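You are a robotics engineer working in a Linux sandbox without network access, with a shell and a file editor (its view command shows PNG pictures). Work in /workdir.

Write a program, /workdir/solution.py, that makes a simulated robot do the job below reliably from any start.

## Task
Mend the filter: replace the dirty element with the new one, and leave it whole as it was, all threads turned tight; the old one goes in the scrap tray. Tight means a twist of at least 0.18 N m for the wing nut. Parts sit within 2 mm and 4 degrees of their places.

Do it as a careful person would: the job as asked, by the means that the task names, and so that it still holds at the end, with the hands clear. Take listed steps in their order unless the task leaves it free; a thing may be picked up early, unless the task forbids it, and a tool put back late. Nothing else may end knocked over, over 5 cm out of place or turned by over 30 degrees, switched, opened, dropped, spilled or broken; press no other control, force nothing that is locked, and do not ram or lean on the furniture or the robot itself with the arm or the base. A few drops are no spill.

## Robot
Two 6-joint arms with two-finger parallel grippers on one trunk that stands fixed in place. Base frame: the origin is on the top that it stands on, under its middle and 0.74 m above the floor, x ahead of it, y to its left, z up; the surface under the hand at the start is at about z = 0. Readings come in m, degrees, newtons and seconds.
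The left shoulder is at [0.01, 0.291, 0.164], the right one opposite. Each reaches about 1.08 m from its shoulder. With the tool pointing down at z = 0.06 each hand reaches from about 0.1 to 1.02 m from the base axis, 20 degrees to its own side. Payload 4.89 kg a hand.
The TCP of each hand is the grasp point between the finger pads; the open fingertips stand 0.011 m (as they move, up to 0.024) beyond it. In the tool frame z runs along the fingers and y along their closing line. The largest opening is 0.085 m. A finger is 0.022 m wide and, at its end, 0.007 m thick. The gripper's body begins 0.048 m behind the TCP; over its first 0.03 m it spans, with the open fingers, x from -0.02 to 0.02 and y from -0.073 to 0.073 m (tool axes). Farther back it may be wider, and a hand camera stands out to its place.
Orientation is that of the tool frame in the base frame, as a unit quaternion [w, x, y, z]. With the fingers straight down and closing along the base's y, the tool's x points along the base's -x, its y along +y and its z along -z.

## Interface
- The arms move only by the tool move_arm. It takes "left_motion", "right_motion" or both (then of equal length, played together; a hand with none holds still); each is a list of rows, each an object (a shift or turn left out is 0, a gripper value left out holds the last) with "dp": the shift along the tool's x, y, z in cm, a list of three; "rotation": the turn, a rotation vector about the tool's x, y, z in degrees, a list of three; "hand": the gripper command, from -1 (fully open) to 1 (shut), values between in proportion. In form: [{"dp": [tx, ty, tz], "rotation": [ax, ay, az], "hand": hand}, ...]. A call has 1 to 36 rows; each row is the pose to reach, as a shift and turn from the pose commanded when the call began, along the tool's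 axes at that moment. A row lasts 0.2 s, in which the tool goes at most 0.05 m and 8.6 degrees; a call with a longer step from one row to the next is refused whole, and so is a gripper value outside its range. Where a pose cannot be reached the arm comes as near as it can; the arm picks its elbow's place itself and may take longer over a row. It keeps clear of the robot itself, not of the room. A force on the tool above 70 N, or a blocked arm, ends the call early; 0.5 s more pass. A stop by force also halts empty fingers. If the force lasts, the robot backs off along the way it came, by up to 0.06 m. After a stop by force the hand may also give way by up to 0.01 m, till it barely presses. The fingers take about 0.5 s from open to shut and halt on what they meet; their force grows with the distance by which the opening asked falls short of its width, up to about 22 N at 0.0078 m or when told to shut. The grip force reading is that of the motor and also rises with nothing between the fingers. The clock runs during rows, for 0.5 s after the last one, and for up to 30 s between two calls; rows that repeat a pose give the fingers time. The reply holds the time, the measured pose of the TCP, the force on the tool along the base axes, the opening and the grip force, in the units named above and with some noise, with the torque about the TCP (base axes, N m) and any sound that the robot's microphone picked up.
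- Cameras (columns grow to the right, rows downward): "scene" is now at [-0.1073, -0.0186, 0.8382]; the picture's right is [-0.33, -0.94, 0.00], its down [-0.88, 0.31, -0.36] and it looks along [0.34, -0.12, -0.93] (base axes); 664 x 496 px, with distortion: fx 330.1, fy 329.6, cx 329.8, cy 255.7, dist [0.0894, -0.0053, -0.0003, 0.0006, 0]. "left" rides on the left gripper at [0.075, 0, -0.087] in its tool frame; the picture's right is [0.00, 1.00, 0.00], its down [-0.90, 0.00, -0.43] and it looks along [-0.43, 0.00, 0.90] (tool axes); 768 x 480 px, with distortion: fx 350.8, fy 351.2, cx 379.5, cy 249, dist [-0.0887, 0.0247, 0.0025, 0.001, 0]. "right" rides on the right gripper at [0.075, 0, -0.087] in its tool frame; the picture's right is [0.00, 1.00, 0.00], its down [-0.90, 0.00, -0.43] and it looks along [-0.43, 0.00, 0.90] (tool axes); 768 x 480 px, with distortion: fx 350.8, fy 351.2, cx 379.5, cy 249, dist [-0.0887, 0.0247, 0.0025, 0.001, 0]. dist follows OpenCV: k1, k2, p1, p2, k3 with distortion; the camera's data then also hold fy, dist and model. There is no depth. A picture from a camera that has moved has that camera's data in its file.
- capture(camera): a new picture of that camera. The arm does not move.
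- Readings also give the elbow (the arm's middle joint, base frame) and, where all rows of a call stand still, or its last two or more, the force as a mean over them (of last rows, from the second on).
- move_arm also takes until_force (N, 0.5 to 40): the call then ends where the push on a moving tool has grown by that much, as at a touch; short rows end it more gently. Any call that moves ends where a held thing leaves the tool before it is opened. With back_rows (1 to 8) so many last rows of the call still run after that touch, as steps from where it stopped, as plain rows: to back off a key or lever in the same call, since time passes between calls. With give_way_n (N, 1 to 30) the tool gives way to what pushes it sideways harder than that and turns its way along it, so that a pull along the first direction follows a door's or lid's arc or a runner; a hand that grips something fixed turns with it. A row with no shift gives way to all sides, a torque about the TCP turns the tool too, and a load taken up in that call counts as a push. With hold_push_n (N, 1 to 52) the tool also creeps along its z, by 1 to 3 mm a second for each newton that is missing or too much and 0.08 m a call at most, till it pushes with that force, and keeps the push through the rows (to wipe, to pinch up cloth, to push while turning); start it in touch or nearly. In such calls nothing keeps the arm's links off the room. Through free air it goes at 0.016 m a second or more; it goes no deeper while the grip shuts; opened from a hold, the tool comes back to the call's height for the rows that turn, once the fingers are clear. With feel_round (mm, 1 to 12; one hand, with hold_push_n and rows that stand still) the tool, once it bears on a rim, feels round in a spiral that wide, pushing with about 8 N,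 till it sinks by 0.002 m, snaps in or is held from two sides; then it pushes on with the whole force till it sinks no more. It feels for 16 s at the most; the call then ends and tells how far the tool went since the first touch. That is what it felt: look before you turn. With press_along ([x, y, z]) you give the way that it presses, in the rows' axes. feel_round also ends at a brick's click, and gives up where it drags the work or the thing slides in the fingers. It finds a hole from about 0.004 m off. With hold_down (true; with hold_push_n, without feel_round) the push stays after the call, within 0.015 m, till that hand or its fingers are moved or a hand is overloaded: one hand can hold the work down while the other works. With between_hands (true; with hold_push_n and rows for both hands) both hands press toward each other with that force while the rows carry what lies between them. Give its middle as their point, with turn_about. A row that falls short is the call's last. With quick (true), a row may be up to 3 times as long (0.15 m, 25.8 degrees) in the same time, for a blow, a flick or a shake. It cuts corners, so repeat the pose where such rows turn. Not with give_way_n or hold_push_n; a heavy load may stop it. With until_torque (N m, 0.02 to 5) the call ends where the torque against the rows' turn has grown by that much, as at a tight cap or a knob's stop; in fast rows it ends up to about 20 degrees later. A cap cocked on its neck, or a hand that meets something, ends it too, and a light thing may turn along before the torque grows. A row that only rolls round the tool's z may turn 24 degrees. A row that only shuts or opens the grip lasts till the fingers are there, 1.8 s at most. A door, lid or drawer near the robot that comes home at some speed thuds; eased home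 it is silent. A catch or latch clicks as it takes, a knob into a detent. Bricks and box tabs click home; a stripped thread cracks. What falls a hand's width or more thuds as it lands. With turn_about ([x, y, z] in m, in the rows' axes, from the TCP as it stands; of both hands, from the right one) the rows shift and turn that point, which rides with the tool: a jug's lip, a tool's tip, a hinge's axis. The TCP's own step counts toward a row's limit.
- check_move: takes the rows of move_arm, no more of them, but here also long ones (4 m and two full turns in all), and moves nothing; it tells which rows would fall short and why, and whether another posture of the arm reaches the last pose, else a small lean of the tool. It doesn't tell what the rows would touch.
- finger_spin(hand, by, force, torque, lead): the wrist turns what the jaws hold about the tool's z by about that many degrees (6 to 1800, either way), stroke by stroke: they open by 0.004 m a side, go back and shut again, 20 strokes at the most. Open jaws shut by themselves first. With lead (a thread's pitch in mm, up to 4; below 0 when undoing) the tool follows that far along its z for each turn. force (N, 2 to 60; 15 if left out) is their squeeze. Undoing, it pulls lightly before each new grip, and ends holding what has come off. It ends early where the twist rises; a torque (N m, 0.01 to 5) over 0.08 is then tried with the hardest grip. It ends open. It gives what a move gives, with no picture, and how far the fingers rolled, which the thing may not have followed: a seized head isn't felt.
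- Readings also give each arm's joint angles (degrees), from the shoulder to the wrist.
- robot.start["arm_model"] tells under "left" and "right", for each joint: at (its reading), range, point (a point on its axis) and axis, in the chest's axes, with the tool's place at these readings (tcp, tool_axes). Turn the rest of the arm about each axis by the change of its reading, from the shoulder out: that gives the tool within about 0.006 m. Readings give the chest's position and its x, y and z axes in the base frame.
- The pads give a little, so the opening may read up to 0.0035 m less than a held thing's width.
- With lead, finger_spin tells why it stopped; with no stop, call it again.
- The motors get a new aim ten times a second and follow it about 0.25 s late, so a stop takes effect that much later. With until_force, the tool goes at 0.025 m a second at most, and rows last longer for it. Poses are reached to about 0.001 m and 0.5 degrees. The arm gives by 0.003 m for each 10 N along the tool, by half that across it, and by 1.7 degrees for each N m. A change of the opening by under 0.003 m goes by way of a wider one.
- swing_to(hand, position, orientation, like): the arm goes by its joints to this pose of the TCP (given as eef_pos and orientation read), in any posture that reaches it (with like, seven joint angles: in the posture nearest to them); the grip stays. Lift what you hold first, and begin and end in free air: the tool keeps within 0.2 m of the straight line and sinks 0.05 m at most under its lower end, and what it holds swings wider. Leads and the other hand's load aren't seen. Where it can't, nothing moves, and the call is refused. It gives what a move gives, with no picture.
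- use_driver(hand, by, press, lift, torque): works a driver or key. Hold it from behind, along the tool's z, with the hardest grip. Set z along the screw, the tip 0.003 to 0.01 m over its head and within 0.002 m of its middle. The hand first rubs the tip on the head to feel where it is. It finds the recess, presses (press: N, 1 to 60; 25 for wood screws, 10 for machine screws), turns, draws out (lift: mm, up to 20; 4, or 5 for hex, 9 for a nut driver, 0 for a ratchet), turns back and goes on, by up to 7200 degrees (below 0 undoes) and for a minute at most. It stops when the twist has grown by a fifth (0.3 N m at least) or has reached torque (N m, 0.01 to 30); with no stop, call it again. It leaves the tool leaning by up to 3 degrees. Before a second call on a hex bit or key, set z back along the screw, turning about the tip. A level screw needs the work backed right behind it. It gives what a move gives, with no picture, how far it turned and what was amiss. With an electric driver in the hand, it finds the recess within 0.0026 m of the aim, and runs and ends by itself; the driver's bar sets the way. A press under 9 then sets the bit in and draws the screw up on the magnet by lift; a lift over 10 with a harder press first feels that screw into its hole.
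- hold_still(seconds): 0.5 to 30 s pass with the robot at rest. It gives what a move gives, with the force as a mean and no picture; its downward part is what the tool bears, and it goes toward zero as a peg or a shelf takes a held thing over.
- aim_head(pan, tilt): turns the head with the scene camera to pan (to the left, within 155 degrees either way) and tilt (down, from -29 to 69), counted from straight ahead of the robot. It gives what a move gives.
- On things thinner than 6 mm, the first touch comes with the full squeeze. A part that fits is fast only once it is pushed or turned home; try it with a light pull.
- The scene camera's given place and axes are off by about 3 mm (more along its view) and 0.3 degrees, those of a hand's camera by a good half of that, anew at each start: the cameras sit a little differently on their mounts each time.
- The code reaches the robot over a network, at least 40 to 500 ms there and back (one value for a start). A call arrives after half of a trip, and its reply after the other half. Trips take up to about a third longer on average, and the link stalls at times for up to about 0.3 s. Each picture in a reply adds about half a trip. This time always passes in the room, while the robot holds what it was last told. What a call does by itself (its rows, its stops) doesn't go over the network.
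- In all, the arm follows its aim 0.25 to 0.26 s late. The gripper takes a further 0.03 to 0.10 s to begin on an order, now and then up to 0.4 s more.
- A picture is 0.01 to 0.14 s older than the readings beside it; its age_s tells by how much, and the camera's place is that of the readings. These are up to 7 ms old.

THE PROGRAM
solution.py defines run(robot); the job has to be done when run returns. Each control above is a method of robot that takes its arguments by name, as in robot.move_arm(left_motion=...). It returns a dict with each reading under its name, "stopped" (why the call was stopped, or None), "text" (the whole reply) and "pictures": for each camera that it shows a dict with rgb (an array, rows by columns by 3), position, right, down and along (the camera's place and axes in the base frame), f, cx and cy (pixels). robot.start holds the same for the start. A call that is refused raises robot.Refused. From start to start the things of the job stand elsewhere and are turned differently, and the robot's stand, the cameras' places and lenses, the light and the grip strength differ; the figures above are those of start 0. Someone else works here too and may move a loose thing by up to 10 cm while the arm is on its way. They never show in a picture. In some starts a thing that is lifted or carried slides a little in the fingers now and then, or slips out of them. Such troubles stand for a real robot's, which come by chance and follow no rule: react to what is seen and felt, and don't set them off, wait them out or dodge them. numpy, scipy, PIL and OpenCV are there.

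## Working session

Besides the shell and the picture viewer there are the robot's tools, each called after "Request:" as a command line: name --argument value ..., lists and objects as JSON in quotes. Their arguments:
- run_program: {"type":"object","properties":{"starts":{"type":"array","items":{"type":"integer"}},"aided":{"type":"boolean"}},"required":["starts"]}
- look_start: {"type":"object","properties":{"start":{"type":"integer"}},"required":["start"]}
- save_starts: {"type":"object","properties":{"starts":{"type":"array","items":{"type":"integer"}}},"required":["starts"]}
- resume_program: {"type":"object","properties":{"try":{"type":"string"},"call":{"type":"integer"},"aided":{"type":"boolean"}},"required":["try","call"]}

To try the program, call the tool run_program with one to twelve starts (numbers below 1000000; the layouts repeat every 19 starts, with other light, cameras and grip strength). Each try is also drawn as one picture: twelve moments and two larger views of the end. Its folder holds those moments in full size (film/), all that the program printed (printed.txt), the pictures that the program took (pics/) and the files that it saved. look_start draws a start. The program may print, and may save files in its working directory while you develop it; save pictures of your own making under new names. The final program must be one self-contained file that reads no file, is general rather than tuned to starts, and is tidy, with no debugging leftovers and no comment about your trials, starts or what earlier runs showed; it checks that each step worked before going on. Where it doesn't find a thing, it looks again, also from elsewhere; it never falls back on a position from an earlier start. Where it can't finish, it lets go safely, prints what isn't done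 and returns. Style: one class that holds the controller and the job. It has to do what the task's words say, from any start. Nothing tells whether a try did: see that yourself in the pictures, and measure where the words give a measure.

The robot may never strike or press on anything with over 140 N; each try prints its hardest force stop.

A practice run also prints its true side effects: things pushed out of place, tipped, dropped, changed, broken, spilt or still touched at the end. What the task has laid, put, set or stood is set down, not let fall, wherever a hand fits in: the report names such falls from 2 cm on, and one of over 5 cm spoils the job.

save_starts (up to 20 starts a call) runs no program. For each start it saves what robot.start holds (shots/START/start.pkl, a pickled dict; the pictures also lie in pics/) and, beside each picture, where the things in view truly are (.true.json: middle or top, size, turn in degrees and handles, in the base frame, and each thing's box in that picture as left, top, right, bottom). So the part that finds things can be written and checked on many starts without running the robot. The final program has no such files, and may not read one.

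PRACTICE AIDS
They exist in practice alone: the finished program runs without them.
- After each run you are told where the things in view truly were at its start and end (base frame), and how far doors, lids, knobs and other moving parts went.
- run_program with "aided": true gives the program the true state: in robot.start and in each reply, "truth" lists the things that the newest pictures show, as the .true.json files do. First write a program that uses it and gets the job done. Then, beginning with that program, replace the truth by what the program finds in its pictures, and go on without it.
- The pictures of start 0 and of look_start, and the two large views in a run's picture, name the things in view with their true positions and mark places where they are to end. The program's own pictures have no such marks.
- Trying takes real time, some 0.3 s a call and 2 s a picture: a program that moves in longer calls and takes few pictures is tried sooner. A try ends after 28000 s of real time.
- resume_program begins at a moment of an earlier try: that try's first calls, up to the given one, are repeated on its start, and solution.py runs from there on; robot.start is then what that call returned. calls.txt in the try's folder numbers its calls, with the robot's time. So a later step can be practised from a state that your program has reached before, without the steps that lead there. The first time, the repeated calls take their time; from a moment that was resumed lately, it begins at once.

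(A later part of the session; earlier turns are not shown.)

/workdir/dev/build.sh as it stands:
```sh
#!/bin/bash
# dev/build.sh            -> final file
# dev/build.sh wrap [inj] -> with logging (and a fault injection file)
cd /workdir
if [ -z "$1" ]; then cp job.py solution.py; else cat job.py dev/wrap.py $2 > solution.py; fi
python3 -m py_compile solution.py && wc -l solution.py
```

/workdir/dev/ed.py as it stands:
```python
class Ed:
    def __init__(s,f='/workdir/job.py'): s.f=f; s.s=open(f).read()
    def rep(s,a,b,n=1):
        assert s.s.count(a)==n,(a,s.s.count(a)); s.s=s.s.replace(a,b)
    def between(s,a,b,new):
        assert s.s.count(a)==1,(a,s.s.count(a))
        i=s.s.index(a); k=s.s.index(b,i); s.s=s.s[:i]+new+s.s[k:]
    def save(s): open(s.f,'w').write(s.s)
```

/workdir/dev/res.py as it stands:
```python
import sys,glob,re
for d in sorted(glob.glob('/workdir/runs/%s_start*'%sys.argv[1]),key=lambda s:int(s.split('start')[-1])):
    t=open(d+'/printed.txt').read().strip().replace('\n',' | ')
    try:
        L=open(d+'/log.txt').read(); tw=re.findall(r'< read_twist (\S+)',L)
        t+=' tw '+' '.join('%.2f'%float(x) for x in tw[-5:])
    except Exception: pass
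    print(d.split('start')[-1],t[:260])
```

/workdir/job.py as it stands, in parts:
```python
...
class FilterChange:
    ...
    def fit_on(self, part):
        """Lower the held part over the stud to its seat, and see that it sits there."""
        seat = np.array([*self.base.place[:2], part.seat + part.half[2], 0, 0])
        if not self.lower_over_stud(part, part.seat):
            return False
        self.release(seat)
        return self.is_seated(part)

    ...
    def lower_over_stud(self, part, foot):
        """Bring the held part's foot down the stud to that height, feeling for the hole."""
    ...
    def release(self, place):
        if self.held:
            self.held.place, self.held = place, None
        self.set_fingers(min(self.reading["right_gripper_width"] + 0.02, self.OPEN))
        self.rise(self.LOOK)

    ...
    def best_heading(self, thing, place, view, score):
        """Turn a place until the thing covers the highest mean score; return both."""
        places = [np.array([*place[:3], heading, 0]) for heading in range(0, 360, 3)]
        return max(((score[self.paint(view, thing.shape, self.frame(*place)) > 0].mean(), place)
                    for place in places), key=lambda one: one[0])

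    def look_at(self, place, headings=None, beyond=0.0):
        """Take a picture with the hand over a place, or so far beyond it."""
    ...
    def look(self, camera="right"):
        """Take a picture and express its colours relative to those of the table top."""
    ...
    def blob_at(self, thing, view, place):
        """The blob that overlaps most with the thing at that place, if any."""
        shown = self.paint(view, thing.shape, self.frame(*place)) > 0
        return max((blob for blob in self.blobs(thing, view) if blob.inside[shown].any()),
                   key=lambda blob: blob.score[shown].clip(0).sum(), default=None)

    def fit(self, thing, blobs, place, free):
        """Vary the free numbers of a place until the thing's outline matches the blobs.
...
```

```bash
cd /workdir && ls runs | tail -15 && cat dev/wrap.py && cat dev/tail.sh dev/sum.sh && for f in runs/028_*/log.txt; do echo $f; grep -n -B3 '< is_seated' $f | grep -E 'fit|is_seated' | cut -c1-170 | head -12; done
```

```text
027_start3
027_start7
027_start9
028_start100
028_start101
028_start102
028_start103
028_start104
028_start105
028_start106
028_start107
028_start108
028_start109
028_start110
028_start111


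# ======================= dev wrapper (never part of the final program) =======================
import pickle as _pk, time as _tm, traceback as _tb, json as _js
def _f(x):
    if isinstance(x,SimpleNamespace): return getattr(x,'name','<obj>')
    if isinstance(x,np.ndarray):
        if x.shape==(5,): return '[%.4f %.4f %.4f %.0f %.0f]'%tuple(x)
        return np.array2string(x,precision=4,suppress_small=True) if x.size<7 else '<arr>'
    if isinstance(x,(float,np.floating)): return '%.4g'%x
    if isinstance(x,(list,tuple)):
        if len(x)==5 and all(isinstance(v,(int,float,np.number)) for v in x): return _f(np.array(x,float))
        return '('+','.join(_f(v) for v in x)+')' if len(x)<4 else '<%d>'%len(x)
    if isinstance(x,str): return x[:90]
    if callable(x): return getattr(x,'__name__','fn')
    return str(x)[:40]
class _Proxy:
    def __init__(s,robot,log): s._r=robot; s._log=log; s.start=robot.start; s.Refused=robot.Refused; s.n=0; s.np=0; s.job=None; s.truth={}; s.calls=0
    def __getattr__(s,name):
        def f(**kw):
            r=getattr(s._r,name)(**kw); s.calls+=1
            if name=='capture':
                s.np+=1; pic=dict(r['pictures'][kw['camera']]); j=s.job
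                ok,jpg=cv2.imencode('.png',pic['rgb'][...,::-1]); pic['rgb']=jpg
                pic.update(state={k:v for k,v in j.reading.items() if k not in('pictures','text','arm_model')},truth=r.get('truth'),shift=j.camera_shift,places={t.name:None if t.place is None else t.place.copy() for t in j.things},held=j.held and j.held.name,hold=j.hold,camera=kw['camera'])
                _pk.dump(pic,open('v%03d.pkl'%s.np,'wb'))
                s._log('PIC %d %s '%(s.np,kw['camera'])+' '.join('%s%s y%d t%d;'%(o['name'].split()[0],o['centre'],o['yaw'],o['tilt']) for o in r.get('truth') or [] if 'centre' in o and o['name']!='leaflet'))
            elif name=='check_move':
                if 'every row' not in r['text']: s._log('. check '+r['text'][:160].replace('\n',' '))
            else:
                s.job.reading=r
                s._log('. #%d %s t%.1f %s w%.4f f%.0f F%s Tz%.2f %s %s %s'%(s.calls,name[:4],r['t'],_f(s.job.hand()),r['right_gripper_width'],r['right_finger_force'],r['right_ft_force'],r['right_ft_torque'][2],{k:v for k,v in kw.items() if 'motion' not in k} or '',(r['stopped'] or ('SHORT' if 'out of reach' in r['text'] else ''))[:110],r.get('heard') or ''))
            return r
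        return f
def run(robot):
    out=open('log.txt','w'); depth=[0]
    def log(m): out.write(' '*depth[0]+m+'\n'); out.flush()
    px=_Proxy(robot,log); job=FilterChange(px); px.job=job; counts={}
    def trace(name):
        fn=getattr(job,name)
        def g(*a,**k):
            quiet=name in('fit_upright',)
            log('> %s %s'%(name,' '.join(_f(x) for x in a))); depth[0]+=1; t=_tm.process_time()
            try: r=fn(*a,**k)
            except Exception as e: log('! %s %r'%(name,e)); raise
            finally: depth[0]-=1
            log('< %s %s'%(name,_f(r))+(' cpu%.1f'%(_tm.process_time()-t) if _tm.process_time()-t>1.5 else '')+(' '+_f(a[0].place) if name=='locate' and a[0].place is not None else ''))
            if r is False and name in('pick','stays','holding','locate','lower_over_stud','is_seated','is_scrapped','put_down','screw_on','tighten') or name=='study':
                key=name+(':'+a[0].name if a and isinstance(a[0],SimpleNamespace) else ''); counts[key]=counts.get(key,0)+1
            return r
        setattr(job,name,g)
    for n in 'prepare measure_filter bring sees_nut_on_bowl scrap is_scrapped fit_on is_seated lower_over_stud inspect withdraw unscrew screw_on tighten read_twist fetch feel_for_nut drag_out set_right pick set_aside put_down locate study stays best_heading examine'.split():
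        if hasattr(job,n): trace(n)
    fit=job.fit
    def fit2(thing,blobs,place,free):
        r=fit(thing,blobs,place,free)
        if len(blobs)==1 and r[0]>0.2 or r[0]==0: log('fit %s q%.2f %s'%(thing.name,r[0],_f(r[1])))
        return r
    job.fit=fit2
    holding=job.holding
    def holding2():
        was=job.held; r=holding()
        if was is not None and not r: log('LOST '+was.name); counts['LOST:'+was.name]=counts.get('LOST:'+was.name,0)+1
        return r
    job.holding=holding2
    if 'inject' in globals(): inject(job,px,log)
    try: job.run()
    except Exception: log(_tb.format_exc()); print(_tb.format_exc()[-600:])
    print(counts,'pics',px.np); log('COUNTS %s'%counts)
#!/bin/bash
# dev/tail.sh run start n : story after the n-th last injection
f=/workdir/runs/$1_start$2/log.txt
l=$(grep -n INJECT $f | tail -${3:-1} | head -1 | cut -d: -f1)
tail -n +$l $f | awk -v W="${4:-wing}" '/PIC/{if(match($0,W"\\[[^;]*;")){k=substr($0,RSTART,RLENGTH); if(k!=p) print "TRUE",k; p=k}; next} /RECOVERED/{if(NR>12){print; exit}} /< study|! pick|passed its|blocked|< stays F|feel_for|> drag|LOST|< put_down F|< locate F|< sees_nut_on_bowl T|> set_aside/{print} /\. #/{a=b; b=c; c=$0} /until_force.: 5/{d=$0} /< pick/{print "   pick:", substr(d,1,75), (d~/stopped/?"STOP":""); print "        ",substr(($0~/True/)?c:a,1,75), $3; d=""}' | tr -s ' ' | sed "s/LookupError.*/no room/; s/ move t[0-9.]*//" | cut -c1-110
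#!/bin/bash
# dev/sum.sh run start : short story of a try
grep -h "INJECT\|> drag\|feel_for\|RECOVERED\|LOST\|< study\|< locate\|< examine (0\(,\|\.[0-5]\)\|! \|< pick\|> set_right\|> set_aside\|> bring\|< is_s\|< lower\|< stays F\|< sees\|< unscrew\|< tighten\|< put_down F\|Error\|passed its\|blocked" /workdir/runs/$1_start$2/log.txt | cut -c1-${3:-110}
runs/028_start100/log.txt
302-   fit new element q0.93 [0.1850 0.1000 0.0590 0 0]
303:  < is_seated True
347-   fit bowl q0.96 [0.1850 0.1000 0.0613 0 0]
348:  < is_seated True
606-  fit bowl q0.96 [0.1849 0.1000 0.0606 0 0]
607: < is_seated True
runs/028_start101/log.txt
167-   fit bowl q0.94 [0.1850 0.0000 0.0606 0 0]
168:  < is_seated True
292-   fit new element q0.94 [0.1850 0.0000 0.0570 0 0]
293:  < is_seated True
342-   fit bowl q0.94 [0.1850 0.0000 0.0617 0 0]
343:  < is_seated True
617-  fit bowl q0.93 [0.1849 -0.0000 0.0615 0 0]
618: < is_seated True
runs/028_start102/log.txt
279-   fit new element q0.95 [0.2352 0.0499 0.0575 0 0]
280:  < is_seated True
346-   fit bowl q0.96 [0.2352 0.0499 0.0622 0 0]
347:  < is_seated True
632-  fit bowl q0.97 [0.2350 0.0499 0.0622 0 0]
633: < is_seated True
runs/028_start103/log.txt
265-   fit new element q0.97 [0.1850 0.0001 0.0543 0 0]
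266:  < is_seated False
269-  > is_seated new element
271-   fit new element q0.97 [0.1850 0.0001 0.0543 0 0]
272:  < is_seated False
313-   fit new element q0.97 [0.1850 0.0001 0.0541 0 0]
314:  < is_seated False
317-  > is_seated new element
319-   fit new element q0.97 [0.1850 0.0001 0.0540 0 0]
320:  < is_seated False
358-   fit new element q0.97 [0.1850 0.0001 0.0543 0 0]
359:  < is_seated False
runs/028_start104/log.txt
373-   fit new element q0.93 [0.2350 0.0000 0.0575 0 0]
374:  < is_seated True
420-   fit bowl q0.98 [0.2350 0.0000 0.0609 0 0]
421:  < is_seated True
712-  fit bowl q0.98 [0.2350 -0.0000 0.0606 0 0]
713: < is_seated True
runs/028_start105/log.txt
274-   fit new element q0.94 [0.2349 0.1000 0.0570 0 0]
275:  < is_seated True
320-   fit bowl q0.95 [0.2349 0.1000 0.0637 0 0]
321:  < is_seated True
585-  fit bowl q0.95 [0.2350 0.1000 0.0620 0 0]
586: < is_seated True
runs/028_start106/log.txt
267-   fit new element q0.96 [0.2351 0.0500 0.0543 0 0]
268:  < is_seated False
271-  > is_seated new element
273-   fit new element q0.96 [0.2351 0.0500 0.0543 0 0]
274:  < is_seated False
311-   fit new element q0.96 [0.2351 0.0500 0.0549 0 0]
312:  < is_seated True
357-   fit bowl q0.94 [0.2351 0.0500 0.0602 0 0]
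358:  < is_seated True
736-  fit bowl q0.94 [0.2349 0.0500 0.0602 0 0]
737: < is_seated True
runs/028_start107/log.txt
260-   fit new element q0.94 [0.1350 0.0001 0.0568 0 0]
261:  < is_seated True
306-   fit bowl q0.96 [0.1350 0.0001 0.0592 0 0]
307:  < is_seated True
578-  fit bowl q0.96 [0.1350 0.0000 0.0589 0 0]
579: < is_seated True
runs/028_start108/log.txt
267-   fit new element q0.95 [0.1850 0.1000 0.0562 0 0]
268:  < is_seated True
311-   fit bowl q0.96 [0.1850 0.1000 0.0613 0 0]
312:  < is_seated True
561-  fit bowl q0.95 [0.1851 0.1000 0.0609 0 0]
562: < is_seated True
runs/028_start109/log.txt
269-   fit new element q0.94 [0.1850 -0.0000 0.0552 0 0]
270:  < is_seated True
316-   fit bowl q0.93 [0.1850 -0.0000 0.0578 0 0]
317:  < is_seated True
620-  fit bowl q0.92 [0.1850 -0.0000 0.0575 0 0]
621: < is_seated True
runs/028_start110/log.txt
479-   fit new element q0.93 [0.2350 0.1000 0.0574 0 0]
480:  < is_seated True
525-   fit bowl q0.94 [0.2350 0.1000 0.0600 0 0]
526:  < is_seated True
788-  fit bowl q0.93 [0.2349 0.1000 0.0603 0 0]
789: < is_seated True
runs/028_start111/log.txt
294-   fit new element q0.93 [0.2350 0.0501 0.0520 0 0]
295:  < is_seated False
298-  > is_seated new element
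300-   fit new element q0.93 [0.2350 0.0501 0.0519 0 0]
301:  < is_seated False
340-   fit new element q0.94 [0.2350 0.0501 0.0514 0 0]
341:  < is_seated False
344-  > is_seated new element
346-   fit new element q0.94 [0.2350 0.0501 0.0513 0 0]
347:  < is_seated False
386-   fit new element q0.94 [0.2350 0.0501 0.0525 0 0]
387:  < is_seated False
```

```bash
cd /workdir && cat > tmp/p.py <<'EOF'
import sys; sys.path.insert(0,'dev')
from ed import Ed
e=Ed()
e.between('''    def fit_on(self, part):''','''    def lower_over_stud''','''    def fit_on(self, part):
        """Lower the held part over the stud to its seat, and see that it sits there."""
        if not self.lower_over_stud(part, part.seat):
            return False
        self.release(self.on_stud(part))
        return self.is_seated(part)

    def on_stud(self, part, gap=0.0):
        """A part's place on the stud, with its foot so far over its seat."""
        return np.array([*self.base.place[:2], part.seat + gap + part.half[2], 0, 0])

    def is_seated(self, part):
        """Whether a picture shows a part on its seat; one that is not there is astray."""
        seat = self.on_stud(part)
        blob = self.blob_at(part, self.look_at(seat), seat)
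        quality, place = self.fit(part, [blob], seat, [self.Z])
        part.astray = quality < 0.75 or not -0.012 < place[2] - seat[2] < 0.008
        if not part.astray:
            part.place = seat
        return not part.astray

''')
e.rep('''        for part in (self.bowl, self.old, self.nut):
            part.place = np.array([*stud, part.seat + part.half[2], 0, 0])
        self.base.place = np.array([*stud, 0.003, 0, 0])
        view = self.look()
        _, self.base.place = self.best_heading(self.base, self.base.place, view,
                                               ~view.wood)
''','''        view = self.look()
        _, self.base.place = self.best_heading(self.base, [*stud, 0.003], view, ~view.wood)
        for part in (self.bowl, self.old, self.nut):
            part.place = self.on_stud(part)
''')
e.rep('''                starts += [np.array([*self.base.place[:2], part.seat + part.half[2] + 0.01, heading, 10])
                           for heading in range(0, 360, 90)]''','''                starts += [self.on_stud(part, 0.01) + (0, 0, 0, heading, 10)
                           for heading in range(0, 360, 90)]''')
e.save()
EOF
python3 tmp/p.py && dev/build.sh wrap && awk 'length>100{print FILENAME":"FNR": "length}' job.py
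```

```text
1146 solution.py
job.py:80: 108
job.py:82: 106
job.py:136: 105
job.py:250: 110
job.py:288: 101
job.py:382: 101
job.py:419: 101
job.py:610: 105
job.py:618: 107
job.py:641: 112
job.py:642: 110
job.py:667: 104
job.py:684: 102
job.py:738: 104
job.py:840: 102
job.py:860: 108
job.py:987: 101
job.py:1002: 106
job.py:1048: 101
```

Request:
run_program --starts '[111,112,113,114,115,116,117,118,119,120,121,122]' --aided true

```text
start 111: the program ran to its end; ended at 583 s after 426 calls; force stops 0; side effects: none; picture: runs/029_start111/film.png
truly, at the start (base frame, m): new element middle [0.104, 0.133, 0.023], turned -69.0 degrees; filter bowl middle [0.235, 0.05, 0.06], turned -90.0 degrees; wing nut middle [0.235, 0.05, 0.101], turned -90.0 degrees; scrap tray top [0.317, -0.126, 0.004], turned -66.0 degrees; leaflet middle [0.561, 0.061, 0.133], turned -89.0 degrees; scrap tray middle [0.317, -0.126, 0.013], turned -66.0 degrees
truly, at the end (base frame, m): filter bowl middle [0.235, 0.05, 0.06], turned -90.0 degrees; wing nut middle [0.235, 0.05, 0.101], turned 92.0 degrees; dirty element middle [0.312, -0.125, 0.027], turned 133.0 degrees; scrap tray top [0.317, -0.126, 0.004], turned -66.0 degrees; scrap tray middle [0.317, -0.126, 0.013], turned -66.0 degrees; leaflet middle [0.561, 0.061, 0.133], turned -89.0 degrees
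The filter is mended.
{'stays:new element': 1, 'pick:new element': 1} pics 25

start 112: the program ran to its end; ended at 641 s after 446 calls; force stops 1, the hardest at 70 N; side effects: none; picture: runs/029_start112/film.png
truly, at the start (base frame, m): new element middle [0.202, 0.169, 0.023], turned 21.0 degrees; filter bowl middle [0.235, 0.05, 0.06], turned -90.0 degrees; wing nut middle [0.235, 0.05, 0.101], turned -90.0 degrees; scrap tray top [0.308, -0.146, 0.004], turned -95.0 degrees; leaflet middle [0.525, -0.09, 0.133], turned -102.0 degrees; scrap tray middle [0.308, -0.146, 0.013], turned -95.0 degrees
truly, at the end (base frame, m): filter bowl middle [0.235, 0.05, 0.06], turned -85.0 degrees; wing nut middle [0.235, 0.05, 0.101], turned -84.0 degrees; dirty element middle [0.302, -0.145, 0.027], turned 135.0 degrees; scrap tray top [0.308, -0.146, 0.004], turned -95.0 degrees; scrap tray middle [0.308, -0.146, 0.013], turned -95.0 degrees; leaflet middle [0.525, -0.09, 0.133], turned -102.0 degrees
The filter is mended.
{'LOST:bowl': 1, 'lower_over_stud:bowl': 1, 'is_seated:bowl': 1, 'study:bowl': 1, 'LOST:wing nut': 1, 'lower_over_stud:wing nut': 1, 'screw_on:wing nut': 1} pics 31

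start 113: the program ran to its end; ended at 822 s after 485 calls; force stops 0; side effects: none; picture: runs/029_start113/film.png
truly, at the start (base frame, m): new element middle [0.16, 0.172, 0.023], turned 46.0 degrees; filter bowl middle [0.185, 0.05, 0.06], turned -90.0 degrees; wing nut middle [0.185, 0.05, 0.101], turned -90.0 degrees; scrap tray top [0.202, -0.123, 0.004], turned -109.0 degrees; leaflet middle [0.452, 0.096, 0.133], turned -80.0 degrees
truly, at the end (base frame, m): filter bowl middle [0.185, 0.05, 0.06], turned -115.0 degrees; wing nut middle [0.185, 0.05, 0.101], turned -104.0 degrees; dirty element middle [0.197, -0.126, 0.027], turned 105.0 degrees; scrap tray top [0.202, -0.123, 0.004], turned -109.0 degrees; scrap tray middle [0.202, -0.123, 0.013], turned -109.0 degrees; leaflet middle [0.452, 0.096, 0.133], turned -80.0 degrees
The filter is mended.
{'LOST:bowl': 1, 'is_seated:bowl': 2, 'study:bowl': 2, 'stays:bowl': 1, 'pick:bowl': 1} pics 35

start 114: the program ran to its end; ended at 594 s after 382 calls; force stops 0; side effects: none; picture: runs/029_start114/film.png
truly, at the start (base frame, m): new element middle [0.136, 0.101, 0.023], turned 9.0 degrees; filter bowl middle [0.185, 0.0, 0.06], turned -90.0 degrees; wing nut middle [0.185, 0.0, 0.101], turned -90.0 degrees; scrap tray top [0.109, -0.164, 0.004], turned -56.0 degrees; leaflet middle [0.42, 0.047, 0.133], turned -107.0 degrees
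truly, at the end (base frame, m): filter bowl middle [0.184, 0.001, 0.06], turned -91.0 degrees; wing nut middle [0.185, 0.0, 0.101], turned -84.0 degrees; dirty element middle [0.105, -0.164, 0.027], turned 135.0 degrees; scrap tray top [0.109, -0.164, 0.004], turned -56.0 degrees; leaflet middle [0.42, 0.047, 0.133], turned -107.0 degrees; scrap tray middle [0.109, -0.164, 0.013], turned -56.0 degrees
The filter is mended.
{} pics 24

start 115: the program ran to its end; ended at 638 s after 436 calls; force stops 0; side effects: none; picture: runs/029_start115/film.png
truly, at the start (base frame, m): new element middle [0.31, 0.202, 0.023], turned 136.0 degrees; filter bowl middle [0.185, 0.1, 0.06], turned -90.0 degrees; wing nut middle [0.185, 0.1, 0.101], turned -90.0 degrees; scrap tray top [0.186, -0.133, 0.004], turned -53.0 degrees; leaflet middle [0.491, 0.103, 0.133], turned -87.0 degrees; scrap tray middle [0.186, -0.133, 0.013], turned -53.0 degrees
truly, at the end (base frame, m): new element middle [0.185, 0.1, 0.059], turned 139.0 degrees; filter bowl middle [0.185, 0.1, 0.06], turned -90.0 degrees; wing nut middle [0.185, 0.1, 0.101], turned -98.0 degrees; dirty element middle [0.182, -0.131, 0.027], turned 163.0 degrees; scrap tray top [0.186, -0.133, 0.004], turned -53.0 degrees; scrap tray middle [0.186, -0.133, 0.013], turned -53.0 degrees; leaflet middle [0.491, 0.103, 0.133], turned -87.0 degrees
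The filter is mended.
{'stays:new element': 1, 'pick:new element': 1} pics 27

start 116: the program ran to its end; ended at 596 s after 411 calls; force stops 0; side effects: none; picture: runs/029_start116/film.png
truly, at the start (base frame, m): new element middle [0.159, 0.215, 0.023], turned 64.0 degrees; filter bowl middle [0.235, 0.05, 0.06], turned -90.0 degrees; wing nut middle [0.235, 0.05, 0.101], turned -90.0 degrees; scrap tray top [0.202, -0.136, 0.004], turned -83.0 degrees; leaflet middle [0.516, -0.054, 0.133], turned -97.0 degrees
truly, at the end (base frame, m): filter bowl middle [0.234, 0.049, 0.06], turned -89.0 degrees; wing nut middle [0.235, 0.05, 0.101], turned 94.0 degrees; dirty element middle [0.201, -0.133, 0.027], turned 135.0 degrees; scrap tray top [0.202, -0.136, 0.004], turned -83.0 degrees; scrap tray middle [0.202, -0.136, 0.013], turned -83.0 degrees; leaflet middle [0.516, -0.054, 0.133], turned -97.0 degrees
The filter is mended.
{} pics 24

start 117: the program ran to its end; ended at 652 s after 443 calls; force stops 0; side effects: none; picture: runs/029_start117/film.png
truly, at the start (base frame, m): new element middle [0.217, 0.259, 0.023], turned 114.0 degrees; filter bowl middle [0.235, 0.1, 0.06], turned -90.0 degrees; wing nut middle [0.235, 0.1, 0.101], turned -90.0 degrees; scrap tray top [0.224, -0.038, 0.004], turned -74.0 degrees; leaflet middle [0.525, 0.072, 0.133], turned -86.0 degrees
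truly, at the end (base frame, m): filter bowl middle [0.235, 0.1, 0.06], turned -96.0 degrees; wing nut middle [0.235, 0.1, 0.101], turned -107.0 degrees; dirty element middle [0.222, -0.037, 0.027], turned 132.0 degrees; scrap tray top [0.224, -0.038, 0.004], turned -74.0 degrees; scrap tray middle [0.224, -0.038, 0.013], turned -74.0 degrees; leaflet middle [0.525, 0.072, 0.133], turned -86.0 degrees
The filter is mended.
{'LOST:bowl': 1, 'lower_over_stud:bowl': 1, 'is_seated:bowl': 1, 'study:bowl': 1} pics 30

start 118: the program ran to its end; ended at 735 s after 439 calls; force stops 0; side effects: none; picture: runs/029_start118/film.png
truly, at the start (base frame, m): new element middle [0.091, 0.14, 0.023], turned 59.0 degrees; filter bowl middle [0.185, 0.1, 0.06], turned -90.0 degrees; wing nut middle [0.185, 0.1, 0.101], turned -90.0 degrees; scrap tray top [0.326, -0.099, 0.004], turned -80.0 degrees; leaflet middle [0.413, 0.223, 0.133], turned -103.0 degrees; scrap tray middle [0.326, -0.099, 0.013], turned -80.0 degrees
truly, at the end (base frame, m): filter bowl middle [0.186, 0.1, 0.06], turned -92.0 degrees; wing nut middle [0.185, 0.1, 0.101], turned -89.0 degrees; dirty element middle [0.32, -0.098, 0.027], turned 147.0 degrees; scrap tray top [0.326, -0.099, 0.004], turned -80.0 degrees; leaflet middle [0.413, 0.223, 0.133], turned -103.0 degrees; scrap tray middle [0.326, -0.099, 0.013], turned -80.0 degrees
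The filter is mended.
{'lower_over_stud:bowl': 1} pics 27

start 119: the program ran to its end; ended at 603 s after 386 calls; force stops 0; side effects: none; picture: runs/029_start119/film.png
truly, at the start (base frame, m): new element middle [0.324, 0.066, 0.023], turned 80.0 degrees; filter bowl middle [0.185, 0.1, 0.06], turned -90.0 degrees; wing nut middle [0.185, 0.1, 0.101], turned -90.0 degrees; scrap tray top [0.176, -0.089, 0.004], turned -95.0 degrees; leaflet middle [0.518, 0.017, 0.133], turned -78.0 degrees
truly, at the end (base frame, m): filter bowl middle [0.186, 0.1, 0.06], turned -89.0 degrees; wing nut middle [0.185, 0.1, 0.101], turned -93.0 degrees; dirty element middle [0.174, -0.087, 0.027], turned 135.0 degrees; scrap tray top [0.176, -0.089, 0.004], turned -95.0 degrees; scrap tray middle [0.176, -0.089, 0.013], turned -95.0 degrees; leaflet middle [0.518, 0.017, 0.133], turned -78.0 degrees
The filter is mended.
{} pics 24

start 120: the program ran to its end; ended at 623 s after 401 calls; force stops 0; side effects: none; picture: runs/029_start120/film.png
truly, at the start (base frame, m): new element middle [0.202, 0.126, 0.023], turned 100.0 degrees; filter bowl middle [0.185, 0.0, 0.06], turned -90.0 degrees; wing nut middle [0.185, 0.0, 0.101], turned -90.0 degrees; scrap tray top [0.237, -0.127, 0.004], turned -64.0 degrees; leaflet middle [0.481, 0.027, 0.133], turned -76.0 degrees
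truly, at the end (base frame, m): filter bowl middle [0.185, 0.0, 0.06], turned -86.0 degrees; wing nut middle [0.185, 0.0, 0.101], turned -87.0 degrees; dirty element middle [0.231, -0.127, 0.027], turned 135.0 degrees; scrap tray top [0.237, -0.127, 0.004], turned -64.0 degrees; scrap tray middle [0.237, -0.127, 0.013], turned -64.0 degrees; leaflet middle [0.481, 0.027, 0.133], turned -76.0 degrees
The filter is mended.
{} pics 24

start 121: the program ran to its end; ended at 597 s after 384 calls; force stops 0; side effects: none; picture: runs/029_start121/film.png
truly, at the start (base frame, m): new element middle [0.163, 0.23, 0.023], turned -46.0 degrees; filter bowl middle [0.235, 0.05, 0.06], turned -90.0 degrees; wing nut middle [0.235, 0.05, 0.101], turned -90.0 degrees; scrap tray top [0.206, -0.136, 0.004], turned -121.0 degrees; leaflet middle [0.5, 0.004, 0.133], turned -75.0 degrees
truly, at the end (base frame, m): filter bowl middle [0.235, 0.05, 0.06], turned -90.0 degrees; wing nut middle [0.235, 0.05, 0.101], turned -90.0 degrees; dirty element middle [0.199, -0.136, 0.027], turned 135.0 degrees; scrap tray top [0.206, -0.136, 0.004], turned -121.0 degrees; scrap tray middle [0.206, -0.136, 0.013], turned -121.0 degrees; leaflet middle [0.5, 0.004, 0.133], turned -75.0 degrees
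The filter is mended.
{} pics 24

start 122: the program ran to its end; ended at 730 s after 431 calls; force stops 0; side effects: none; picture: runs/029_start122/film.png
truly, at the start (base frame, m): new element middle [0.208, 0.178, 0.023], turned 62.0 degrees; filter bowl middle [0.185, 0.0, 0.06], turned -90.0 degrees; wing nut middle [0.185, 0.0, 0.101], turned -90.0 degrees; scrap tray top [0.139, -0.153, 0.004], turned -101.0 degrees; leaflet middle [0.42, -0.086, 0.133], turned -83.0 degrees
truly, at the end (base frame, m): filter bowl middle [0.185, 0.0, 0.06], turned -90.0 degrees; wing nut middle [0.185, 0.0, 0.101], turned -93.0 degrees; dirty element middle [0.135, -0.155, 0.027], turned 135.0 degrees; scrap tray top [0.139, -0.153, 0.004], turned -101.0 degrees; scrap tray middle [0.139, -0.153, 0.013], turned -101.0 degrees; leaflet middle [0.42, -0.086, 0.133], turned -83.0 degrees
The filter is mended.
{'stays:new element': 1, 'pick:new element': 1} pics 27
```

```bash
cd /workdir && python3 dev/res.py 029 | cut -c1-30,100-260 | grep -o '^[0-9]*\|tw .*' | paste - - ; grep -n "70\b.*N\|stopped\|force" runs/029_start112/log.txt | grep -v until_force | head; echo; l=$(grep -n "over 70\|above 70\|limit" runs/029_start112/log.txt | head -1 | cut -d: -f1); echo $l; sed -n "$((l-22)),$((l+14))p" runs/029_start112/log.txt | cut -c1-230
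```

```text
111	112
tw 0.13 0.20 0.25 0.30 0.32	113
tw 0.06 0.11 0.19 0.21 0.28	114
115	116
117	tw 0.13 0.21 0.26 0.27 0.29
118	119
120	121
122	
256:   . #171 move t255.1 [0.2329 0.0504 0.0764 -0 0] w0.0450 f29 F[0.0, 0.4, 0.9] Tz0.01 {'hold_push_n': 8, 'feel_round': 4} stopped in row 2 (right hand): it sank and bears again, or is held from two sides; the commanded pose is now t 
296:   . #191 move t274.7 [0.1711 -0.0905 0.1676 -0 -0] w0.0000 f25 F[0.4, -0.2, -0.9] Tz0.02  stopped in row 4 (right hand): the held thing left the tool; the commanded pose is now the measured one 
396:   . #250 move t360.4 [0.2346 0.0503 0.1329 130 -0] w0.0043 f27 F[0.7, 0.5, 0.2] Tz-0.02 {'hold_push_n': 8, 'feel_round': 4} stopped in row 2 (right hand): it sank and bears again, or is held from two sides; the commanded pose is now t 
398:   . #252 move t366.6 [0.2349 0.0504 0.1326 130 -1] w0.0043 f26 F[-0.7, -0.4, -0.5] Tz-0.03 {'hold_push_n': 8, 'feel_round': 6} stopped in row 2 (right hand): it sank and bears again, or is held from two sides; the commanded pose is now t 
400:   . #254 move t372.6 [0.2347 0.0502 0.1326 130 -1] w0.0043 f26 F[0.4, 0.0, 0.7] Tz0.00 {'hold_push_n': 8, 'feel_round': 8} stopped in row 2 (right hand): it sank and bears again, or is held from two sides; the commanded pose is now t 
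402:   . #256 move t377.8 [0.2346 0.0505 0.1328 130 -0] w0.0043 f27 F[0.5, 0.0, 0.2] Tz-0.01 {'hold_push_n': 8, 'feel_round': 10} stopped in row 2 (right hand): it sank and bears again, or is held from two sides; the commanded pose is now t 
404:    . #257 move t378.7 [0.2348 0.0503 0.1351 130 -0] w0.0043 f26 F[1.1, 0.5, -0.5] Tz0.02  stopped in row 2 (right hand): the force on the tool passed its limit at 70 N (the readings are from after the 
405:    . #259 move t381.8 [0.2347 0.0506 0.1678 130 -0] w0.0000 f22 F[0.1, -0.5, 0.5] Tz0.02  stopped in row 2 (right hand): the held thing left the tool; the commanded pose is now the measured one 
504:   . #286 move t426.1 [0.2351 0.0503 0.1344 130 0] w0.0040 f26 F[-0.7, 0.6, 0.0] Tz-0.01 {'hold_push_n': 8, 'feel_round': 4} stopped in row 2 (right hand): it sank and bears again, or is held from two sides; the commanded pose is now t 
643:   . #399 move t589.7 [0.2351 0.0501 0.1278 120 0] w0.0040 f27 F[1.5, 0.2, -0.6] Tz-0.05 {'until_torque': 0.1} stopped in row 3 (right hand): the torque grew by the amount asked; the commanded pose is now the measured one 

404
    fit wing nut q0.90 [0.3487 0.1522 0.0112 46 0]
   < stays True
   . #241 move t345.2 [0.3511 0.1512 0.0263 136 0] w0.0180 f30 F[0.4, 0.1, -0.4] Tz0.00   
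   . #242 move t347.6 [0.3518 0.1511 0.0326 136 0] w0.0180 f30 F[0.0, -0.3, 0.4] Tz-0.04 {'until_force': 25}  
  < pick True
 < fetch True
 > screw_on wing nut
  > lower_over_stud wing nut 0.098
   . #244 move t349.3 [0.3499 0.1506 0.1681 136 0] w0.0180 f30 F[0.3, -0.3, -0.1] Tz0.02   
   . #245 move t350.9 [0.2346 0.0507 0.1689 130 0] w0.0180 f30 F[0.5, 0.3, 0.2] Tz0.00   
   . #246 move t351.9 [0.2357 0.0498 0.1406 130 0] w0.0180 f30 F[0.8, -0.5, -0.6] Tz-0.01   
   . #247 move t352.9 [0.2359 0.0497 0.1376 130 -0] w0.0180 f30 F[-0.4, 0.8, -0.2] Tz0.01   
   . #248 move t353.9 [0.2347 0.0499 0.1377 130 0] w0.0180 f30 F[0.7, 1.0, -0.4] Tz0.03   
   . #249 move t355.5 [0.2347 0.0506 0.1331 130 -0] w0.0043 f27 F[-2.0, -2.4, 12.0] Tz-0.05 {'until_force': 4} stopped in row 5 (right hand): the force on the tool changed by as much as was asked; the commanded pose now l 
   . #250 move t360.4 [0.2346 0.0503 0.1329 130 -0] w0.0043 f27 F[0.7, 0.5, 0.2] Tz-0.02 {'hold_push_n': 8, 'feel_round': 4} stopped in row 2 (right hand): it sank and bears again, or is held from two sides; the commanded pose is 
   . #251 move t361.4 [0.2347 0.0504 0.1328 130 -0] w0.0043 f27 F[-0.2, -0.8, -0.1] Tz-0.02 {'until_force': 4} stopped in row 2 (right hand): the force on the tool changed by as much as was asked; the commanded pose now l 
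   . #252 move t366.6 [0.2349 0.0504 0.1326 130 -1] w0.0043 f26 F[-0.7, -0.4, -0.5] Tz-0.03 {'hold_push_n': 8, 'feel_round': 6} stopped in row 2 (right hand): it sank and bears again, or is held from two sides; the commanded pose 
   . #253 move t367.6 [0.2349 0.0504 0.1326 130 -1] w0.0043 f27 F[1.0, 0.2, 0.7] Tz-0.01 {'until_force': 4} stopped in row 2 (right hand): the force on the tool changed by as much as was asked; the commanded pose now l 
   . #254 move t372.6 [0.2347 0.0502 0.1326 130 -1] w0.0043 f26 F[0.4, 0.0, 0.7] Tz0.00 {'hold_push_n': 8, 'feel_round': 8} stopped in row 2 (right hand): it sank and bears again, or is held from two sides; the commanded pose is n
   . #255 move t373.6 [0.2348 0.0503 0.1326 130 -1] w0.0043 f26 F[0.2, -0.2, -1.0] Tz0.01 {'until_force': 4} stopped in row 2 (right hand): the force on the tool changed by as much as was asked; the commanded pose now l 
   . #256 move t377.8 [0.2346 0.0505 0.1328 130 -0] w0.0043 f27 F[0.5, 0.0, 0.2] Tz-0.01 {'hold_push_n': 8, 'feel_round': 10} stopped in row 2 (right hand): it sank and bears again, or is held from two sides; the commanded pose is
   > set_aside wing nut
    . #257 move t378.7 [0.2348 0.0503 0.1351 130 -0] w0.0043 f26 F[1.1, 0.5, -0.5] Tz0.02  stopped in row 2 (right hand): the force on the tool passed its limit at 70 N (the readings are from after the 
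    . #259 move t381.8 [0.2347 0.0506 0.1678 130 -0] w0.0000 f22 F[0.1, -0.5, 0.5] Tz0.02  stopped in row 2 (right hand): the held thing left the tool; the commanded pose is now the measured one 
    LOST wing nut
   < set_aside False cpu1.8
  < lower_over_stud False cpu1.9
 < screw_on False cpu1.9
 > fetch wing nut
  > sees_nut_on_bowl 
   . #260 move t383.1 [0.2345 0.0504 0.1678 130 -0] w0.0851 f0 F[0.6, -0.5, 0.1] Tz-0.02   
   . #262 move t384.6 [0.1884 0.0957 0.1450 135 -0] w0.0851 f0 F[0.3, 0.8, 0.4] Tz0.02   
   PIC 28 right new[0.235, 0.05, 0.059] y21 t0; filter[0.235, 0.05, 0.06] y-85 t0; wing[0.235, 0.05, 0.109] y-50 t0; scrap[0.308, -0.146, 0.013] y-95 t0;
   > best_heading wing nut [0.2350 0.0500 0.1092 0 0] <obj> <arr>
   < best_heading (0.9205,[0.2350 0.0500 0.1092 42 0])
   > best_heading wing nut [0.2490 0.0500 0.1012 0 0] <obj> <arr>
   < best_heading (0.3546,[0.2490 0.0500 0.1012 78 0])
```

View /workdir/runs/029_start112/film.png

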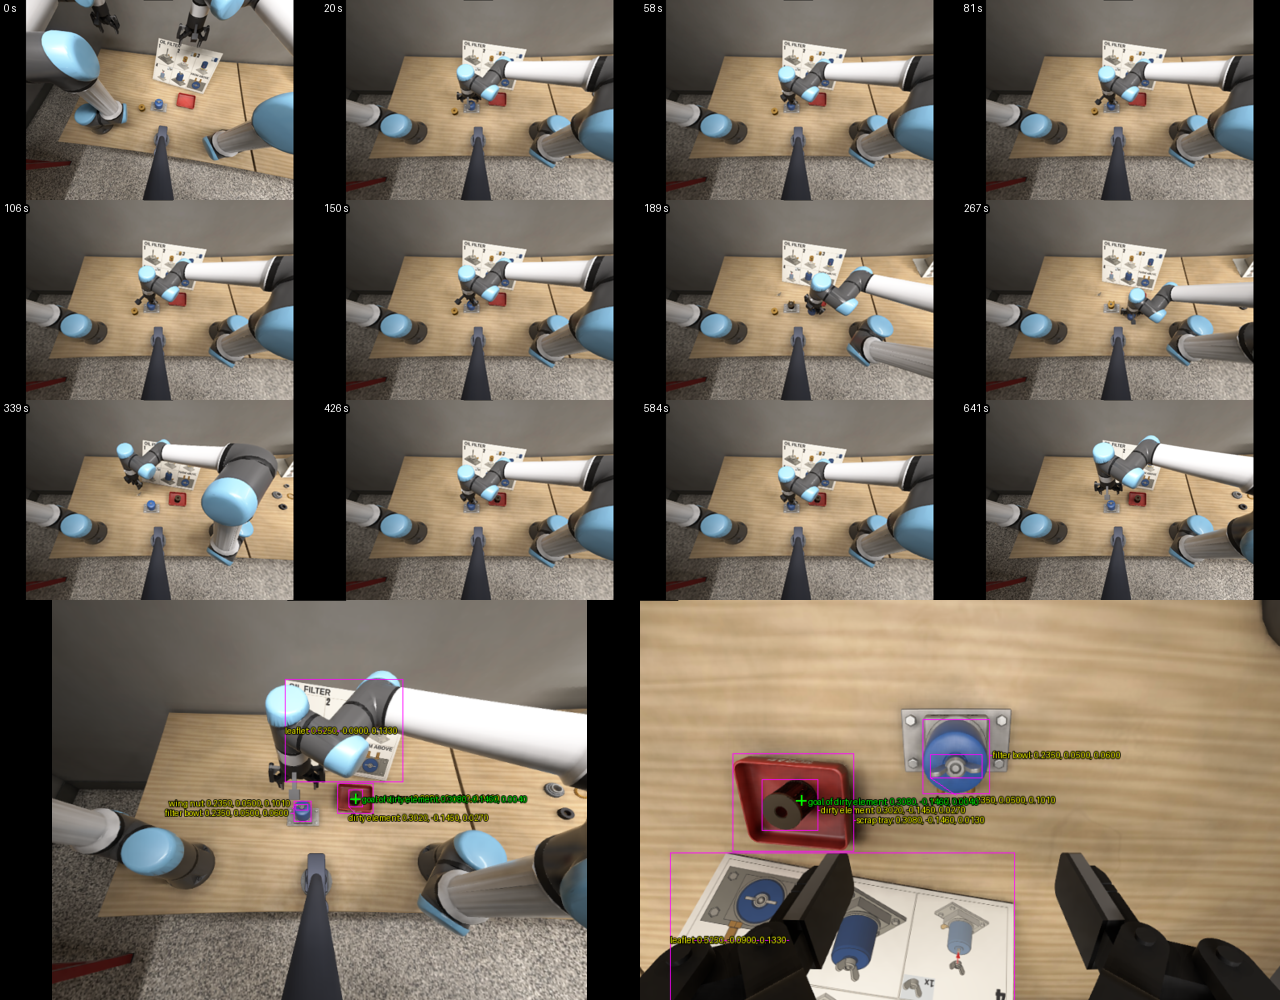

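```bash
cd /workdir && l=$(grep -n "< lower_over_stud False" runs/029_start118/log.txt | head -1 | cut -d: -f1); sed -n "$((l-26)),$((l+3))p" runs/029_start118/log.txt | cut -c1-150; echo; dev/sum.sh 029 113; for s in 118 122 113; do echo $s; grep -A1 '> bring\|> tighten\|> unscrew' runs/029_start$s/log.txt | grep -o '> bring [a-z]*\|> tighten\|> unscrew\| t[0-9]*\.[0-9]' | tr '\n' ' '; grep -o 'cpu[0-9.]*' runs/029_start$s/log.txt | tail -1; done; for s in $(seq 111 122); do echo -n "$s: "; grep '< read_twist' runs/029_start$s/log.txt | tail -6 | awk '{printf "%.2f ", $3}'; echo; done
```

```text
  > lower_over_stud bowl 0.03
   . #203 move t339.1 [0.1390 0.2385 0.1661 -0 0] w0.0580 f40 F[0.3, -0.8, -0.1] Tz0.01   
   . #204 move t340.9 [0.1856 0.1020 0.1683 -0 -0] w0.0580 f40 F[-0.8, 0.2, -1.9] Tz-0.01   
   . #205 move t342.2 [0.1852 0.1002 0.1646 0 0] w0.0580 f40 F[0.3, -0.3, -0.8] Tz0.00   
   . #206 move t343.4 [0.1864 0.0997 0.1625 -0 -0] w0.0580 f39 F[-0.2, -0.3, -0.6] Tz-0.01   
   . #207 move t344.7 [0.1861 0.0998 0.1629 -0 0] w0.0580 f39 F[-0.5, -0.2, -0.6] Tz0.01   
   . #208 move t350.8 [0.1855 0.0996 0.0913 -0 0] w0.0580 f40 F[-0.3, -0.4, -1.2] Tz-0.01 {'until_force': 4} stopped in row 27 (right hand): the force
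   . #209 move t355.7 [0.1841 0.1006 0.0876 -0 -0] w0.0580 f40 F[0.3, -0.1, -0.2] Tz0.02 {'hold_push_n': 8, 'feel_round': 4} stopped in row 2 (right h
   . #210 move t357.0 [0.1840 0.1006 0.0876 -0 -0] w0.0580 f40 F[0.5, -1.8, 0.8] Tz0.01 {'until_force': 4} stopped in row 2 (right hand): the force on
   . #211 move t362.1 [0.1854 0.0995 0.0873 -0 0] w0.0580 f40 F[0.1, -0.4, -0.6] Tz0.00 {'hold_push_n': 8, 'feel_round': 6} stopped in row 2 (right ha
   . #212 move t363.4 [0.1855 0.0995 0.0873 0 0] w0.0580 f40 F[0.5, -0.6, 0.7] Tz0.00 {'until_force': 4} stopped in row 2 (right hand): the force on t
   . #213 move t367.9 [0.1847 0.1008 0.0866 -0 -0] w0.0580 f40 F[1.1, -1.1, 2.0] Tz-0.03 {'hold_push_n': 8, 'feel_round': 8} stopped in row 2 (right h
   . #214 move t369.1 [0.1846 0.1008 0.0866 -0 -0] w0.0580 f40 F[0.2, 0.4, -0.2] Tz0.03 {'until_force': 4} stopped in row 2 (right hand): the force on
   . #215 move t379.9 [0.1854 0.1001 0.0860 2 0] w0.0580 f39 F[0.1, 0.5, -0.3] Tz0.02 {'hold_push_n': 8, 'feel_round': 10} stopped in row 2 (right han
   > set_aside bowl
    . #216 move t381.6 [0.1861 0.1007 0.1679 2 0] w0.0580 f40 F[-0.8, -0.3, -1.2] Tz-0.02   
    . #218 move t385.5 [0.1409 0.2420 0.1687 0 0] w0.0580 f39 F[0.7, 0.3, -1.5] Tz0.03   
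    . #219 move t386.7 [0.1401 0.2392 0.1681 0 0] w0.0580 f39 F[0.4, -0.8, -1.3] Tz0.01   
    . #220 move t388.1 [0.1413 0.2396 0.1156 -0 0] w0.0580 f40 F[-0.4, -0.3, -0.2] Tz0.02   
    > put_down [0.1404 0.2400 0.0503 0 0]
     . #221 move t391.4 [0.1393 0.2386 0.0642 0 0] w0.0580 f39 F[0.6, -0.8, -1.0] Tz0.03 {'until_force': 4}  
     . #222 move t393.5 [0.1393 0.2397 0.0563 0 -0] w0.0580 f40 F[0.3, 0.2, -0.1] Tz-0.02 {'until_force': 3} stopped in row 6 (right hand): the force 
     . #223 move t394.8 [0.1393 0.2391 0.0564 0 -0] w0.0780 f0 F[0.1, -0.1, 0.2] Tz0.02   
     . #224 move t396.4 [0.1395 0.2398 0.1432 0 -0] w0.0780 f0 F[0.7, 0.1, 0.2] Tz-0.02   
    < put_down True
   < set_aside True cpu1.8
  < lower_over_stud False cpu2.0
 < fit_on False cpu2.0
 > fetch bowl
  > locate bowl

 < locate True [0.1882 0.0493 0.0600 0 0]
> bring wing nut g
  < sees_nut_on_bowl True
  < unscrew True
 > set_aside wing nut
> bring bowl g
  < pick True
 > set_aside bowl
  LOST bowl
  < is_seated False
    < study (0.9627,[0.1825 0.0471 0.0767 -153 13]) cpu2.4
  < locate True cpu2.6 [0.1825 0.0471 0.0767 -153 13]
  > set_right bowl
    ! pick LookupError('the hand has no room to reach in')
   < pick True
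   > set_aside bowl 360 -1.341
  < is_seated False
    < study (0.9668,[0.3499 -0.3001 0.0300 0 0]) cpu1.6
  < locate True cpu1.8 [0.3499 -0.3001 0.0300 0 0]
  < pick True
 > set_aside bowl
> bring old element g
  < pick True
  < locate True [0.1963 -0.1255 0.0125 71 0]
   < locate True [0.1971 -0.1258 0.0125 71 0]
   < locate True [0.1991 -0.1266 0.0225 0 0]
  < is_scrapped True
> bring new element g
  < locate True [0.1584 0.1716 0.0225 0 0]
  < pick True
  < lower_over_stud True
  < is_seated True
> bring bowl g
  < locate True [0.1401 0.2684 0.0300 0 0]
   < stays False
  < pick False
  < locate True [0.0612 0.2683 0.0300 0 0]
  < pick True
  < lower_over_stud True
  < is_seated True
> bring wing nut g
  < locate True [0.2322 0.2375 0.0112 46 0]
  < pick True
  < lower_over_stud True
  < tighten True
  < locate True [0.1975 -0.1254 0.0125 72 0]
  < locate True [0.1993 -0.1264 0.0225 0 0]
 < is_scrapped True
 < is_seated True
COUNTS {'LOST:bowl': 1, 'is_seated:bowl': 2, 'study:bowl': 2, 'stays:bowl': 1, 'pick:bowl': 1}
118
> bring wing > unscrew  t41.7 > bring bowl > bring old > bring new > bring bowl > bring wing > tighten  t476.9 cpu3.4
122
> bring wing > unscrew  t43.2 > bring bowl > bring old > bring new > bring bowl > bring wing > tighten  t438.3 cpu1.6
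113
> bring wing > unscrew  t38.7 > bring bowl > bring old > bring new > bring bowl > bring wing > tighten  t541.4 cpu1.6
111: -0.04 0.13 0.13 0.26 0.23 0.32 
112: -0.04 0.13 0.20 0.25 0.30 0.32 
113: -0.04 0.06 0.11 0.19 0.21 0.28 
114: -0.02 -0.02 0.06 0.10 0.21 0.27 
115: -0.02 0.06 0.13 0.20 0.20 0.26 
116: -0.04 0.08 0.13 0.22 0.20 0.25 
117: 0.07 0.13 0.21 0.26 0.27 0.29 
118: -0.03 0.09 0.15 0.28 0.28 0.33 
119: 0.08 0.15 0.25 0.26 0.29 0.31 
120: 0.01 -0.04 0.03 0.14 0.17 0.30 
121: -0.05 0.10 0.15 0.24 0.30 0.34 
122: 0.13 0.25 0.29 0.28 0.30 0.31 
```

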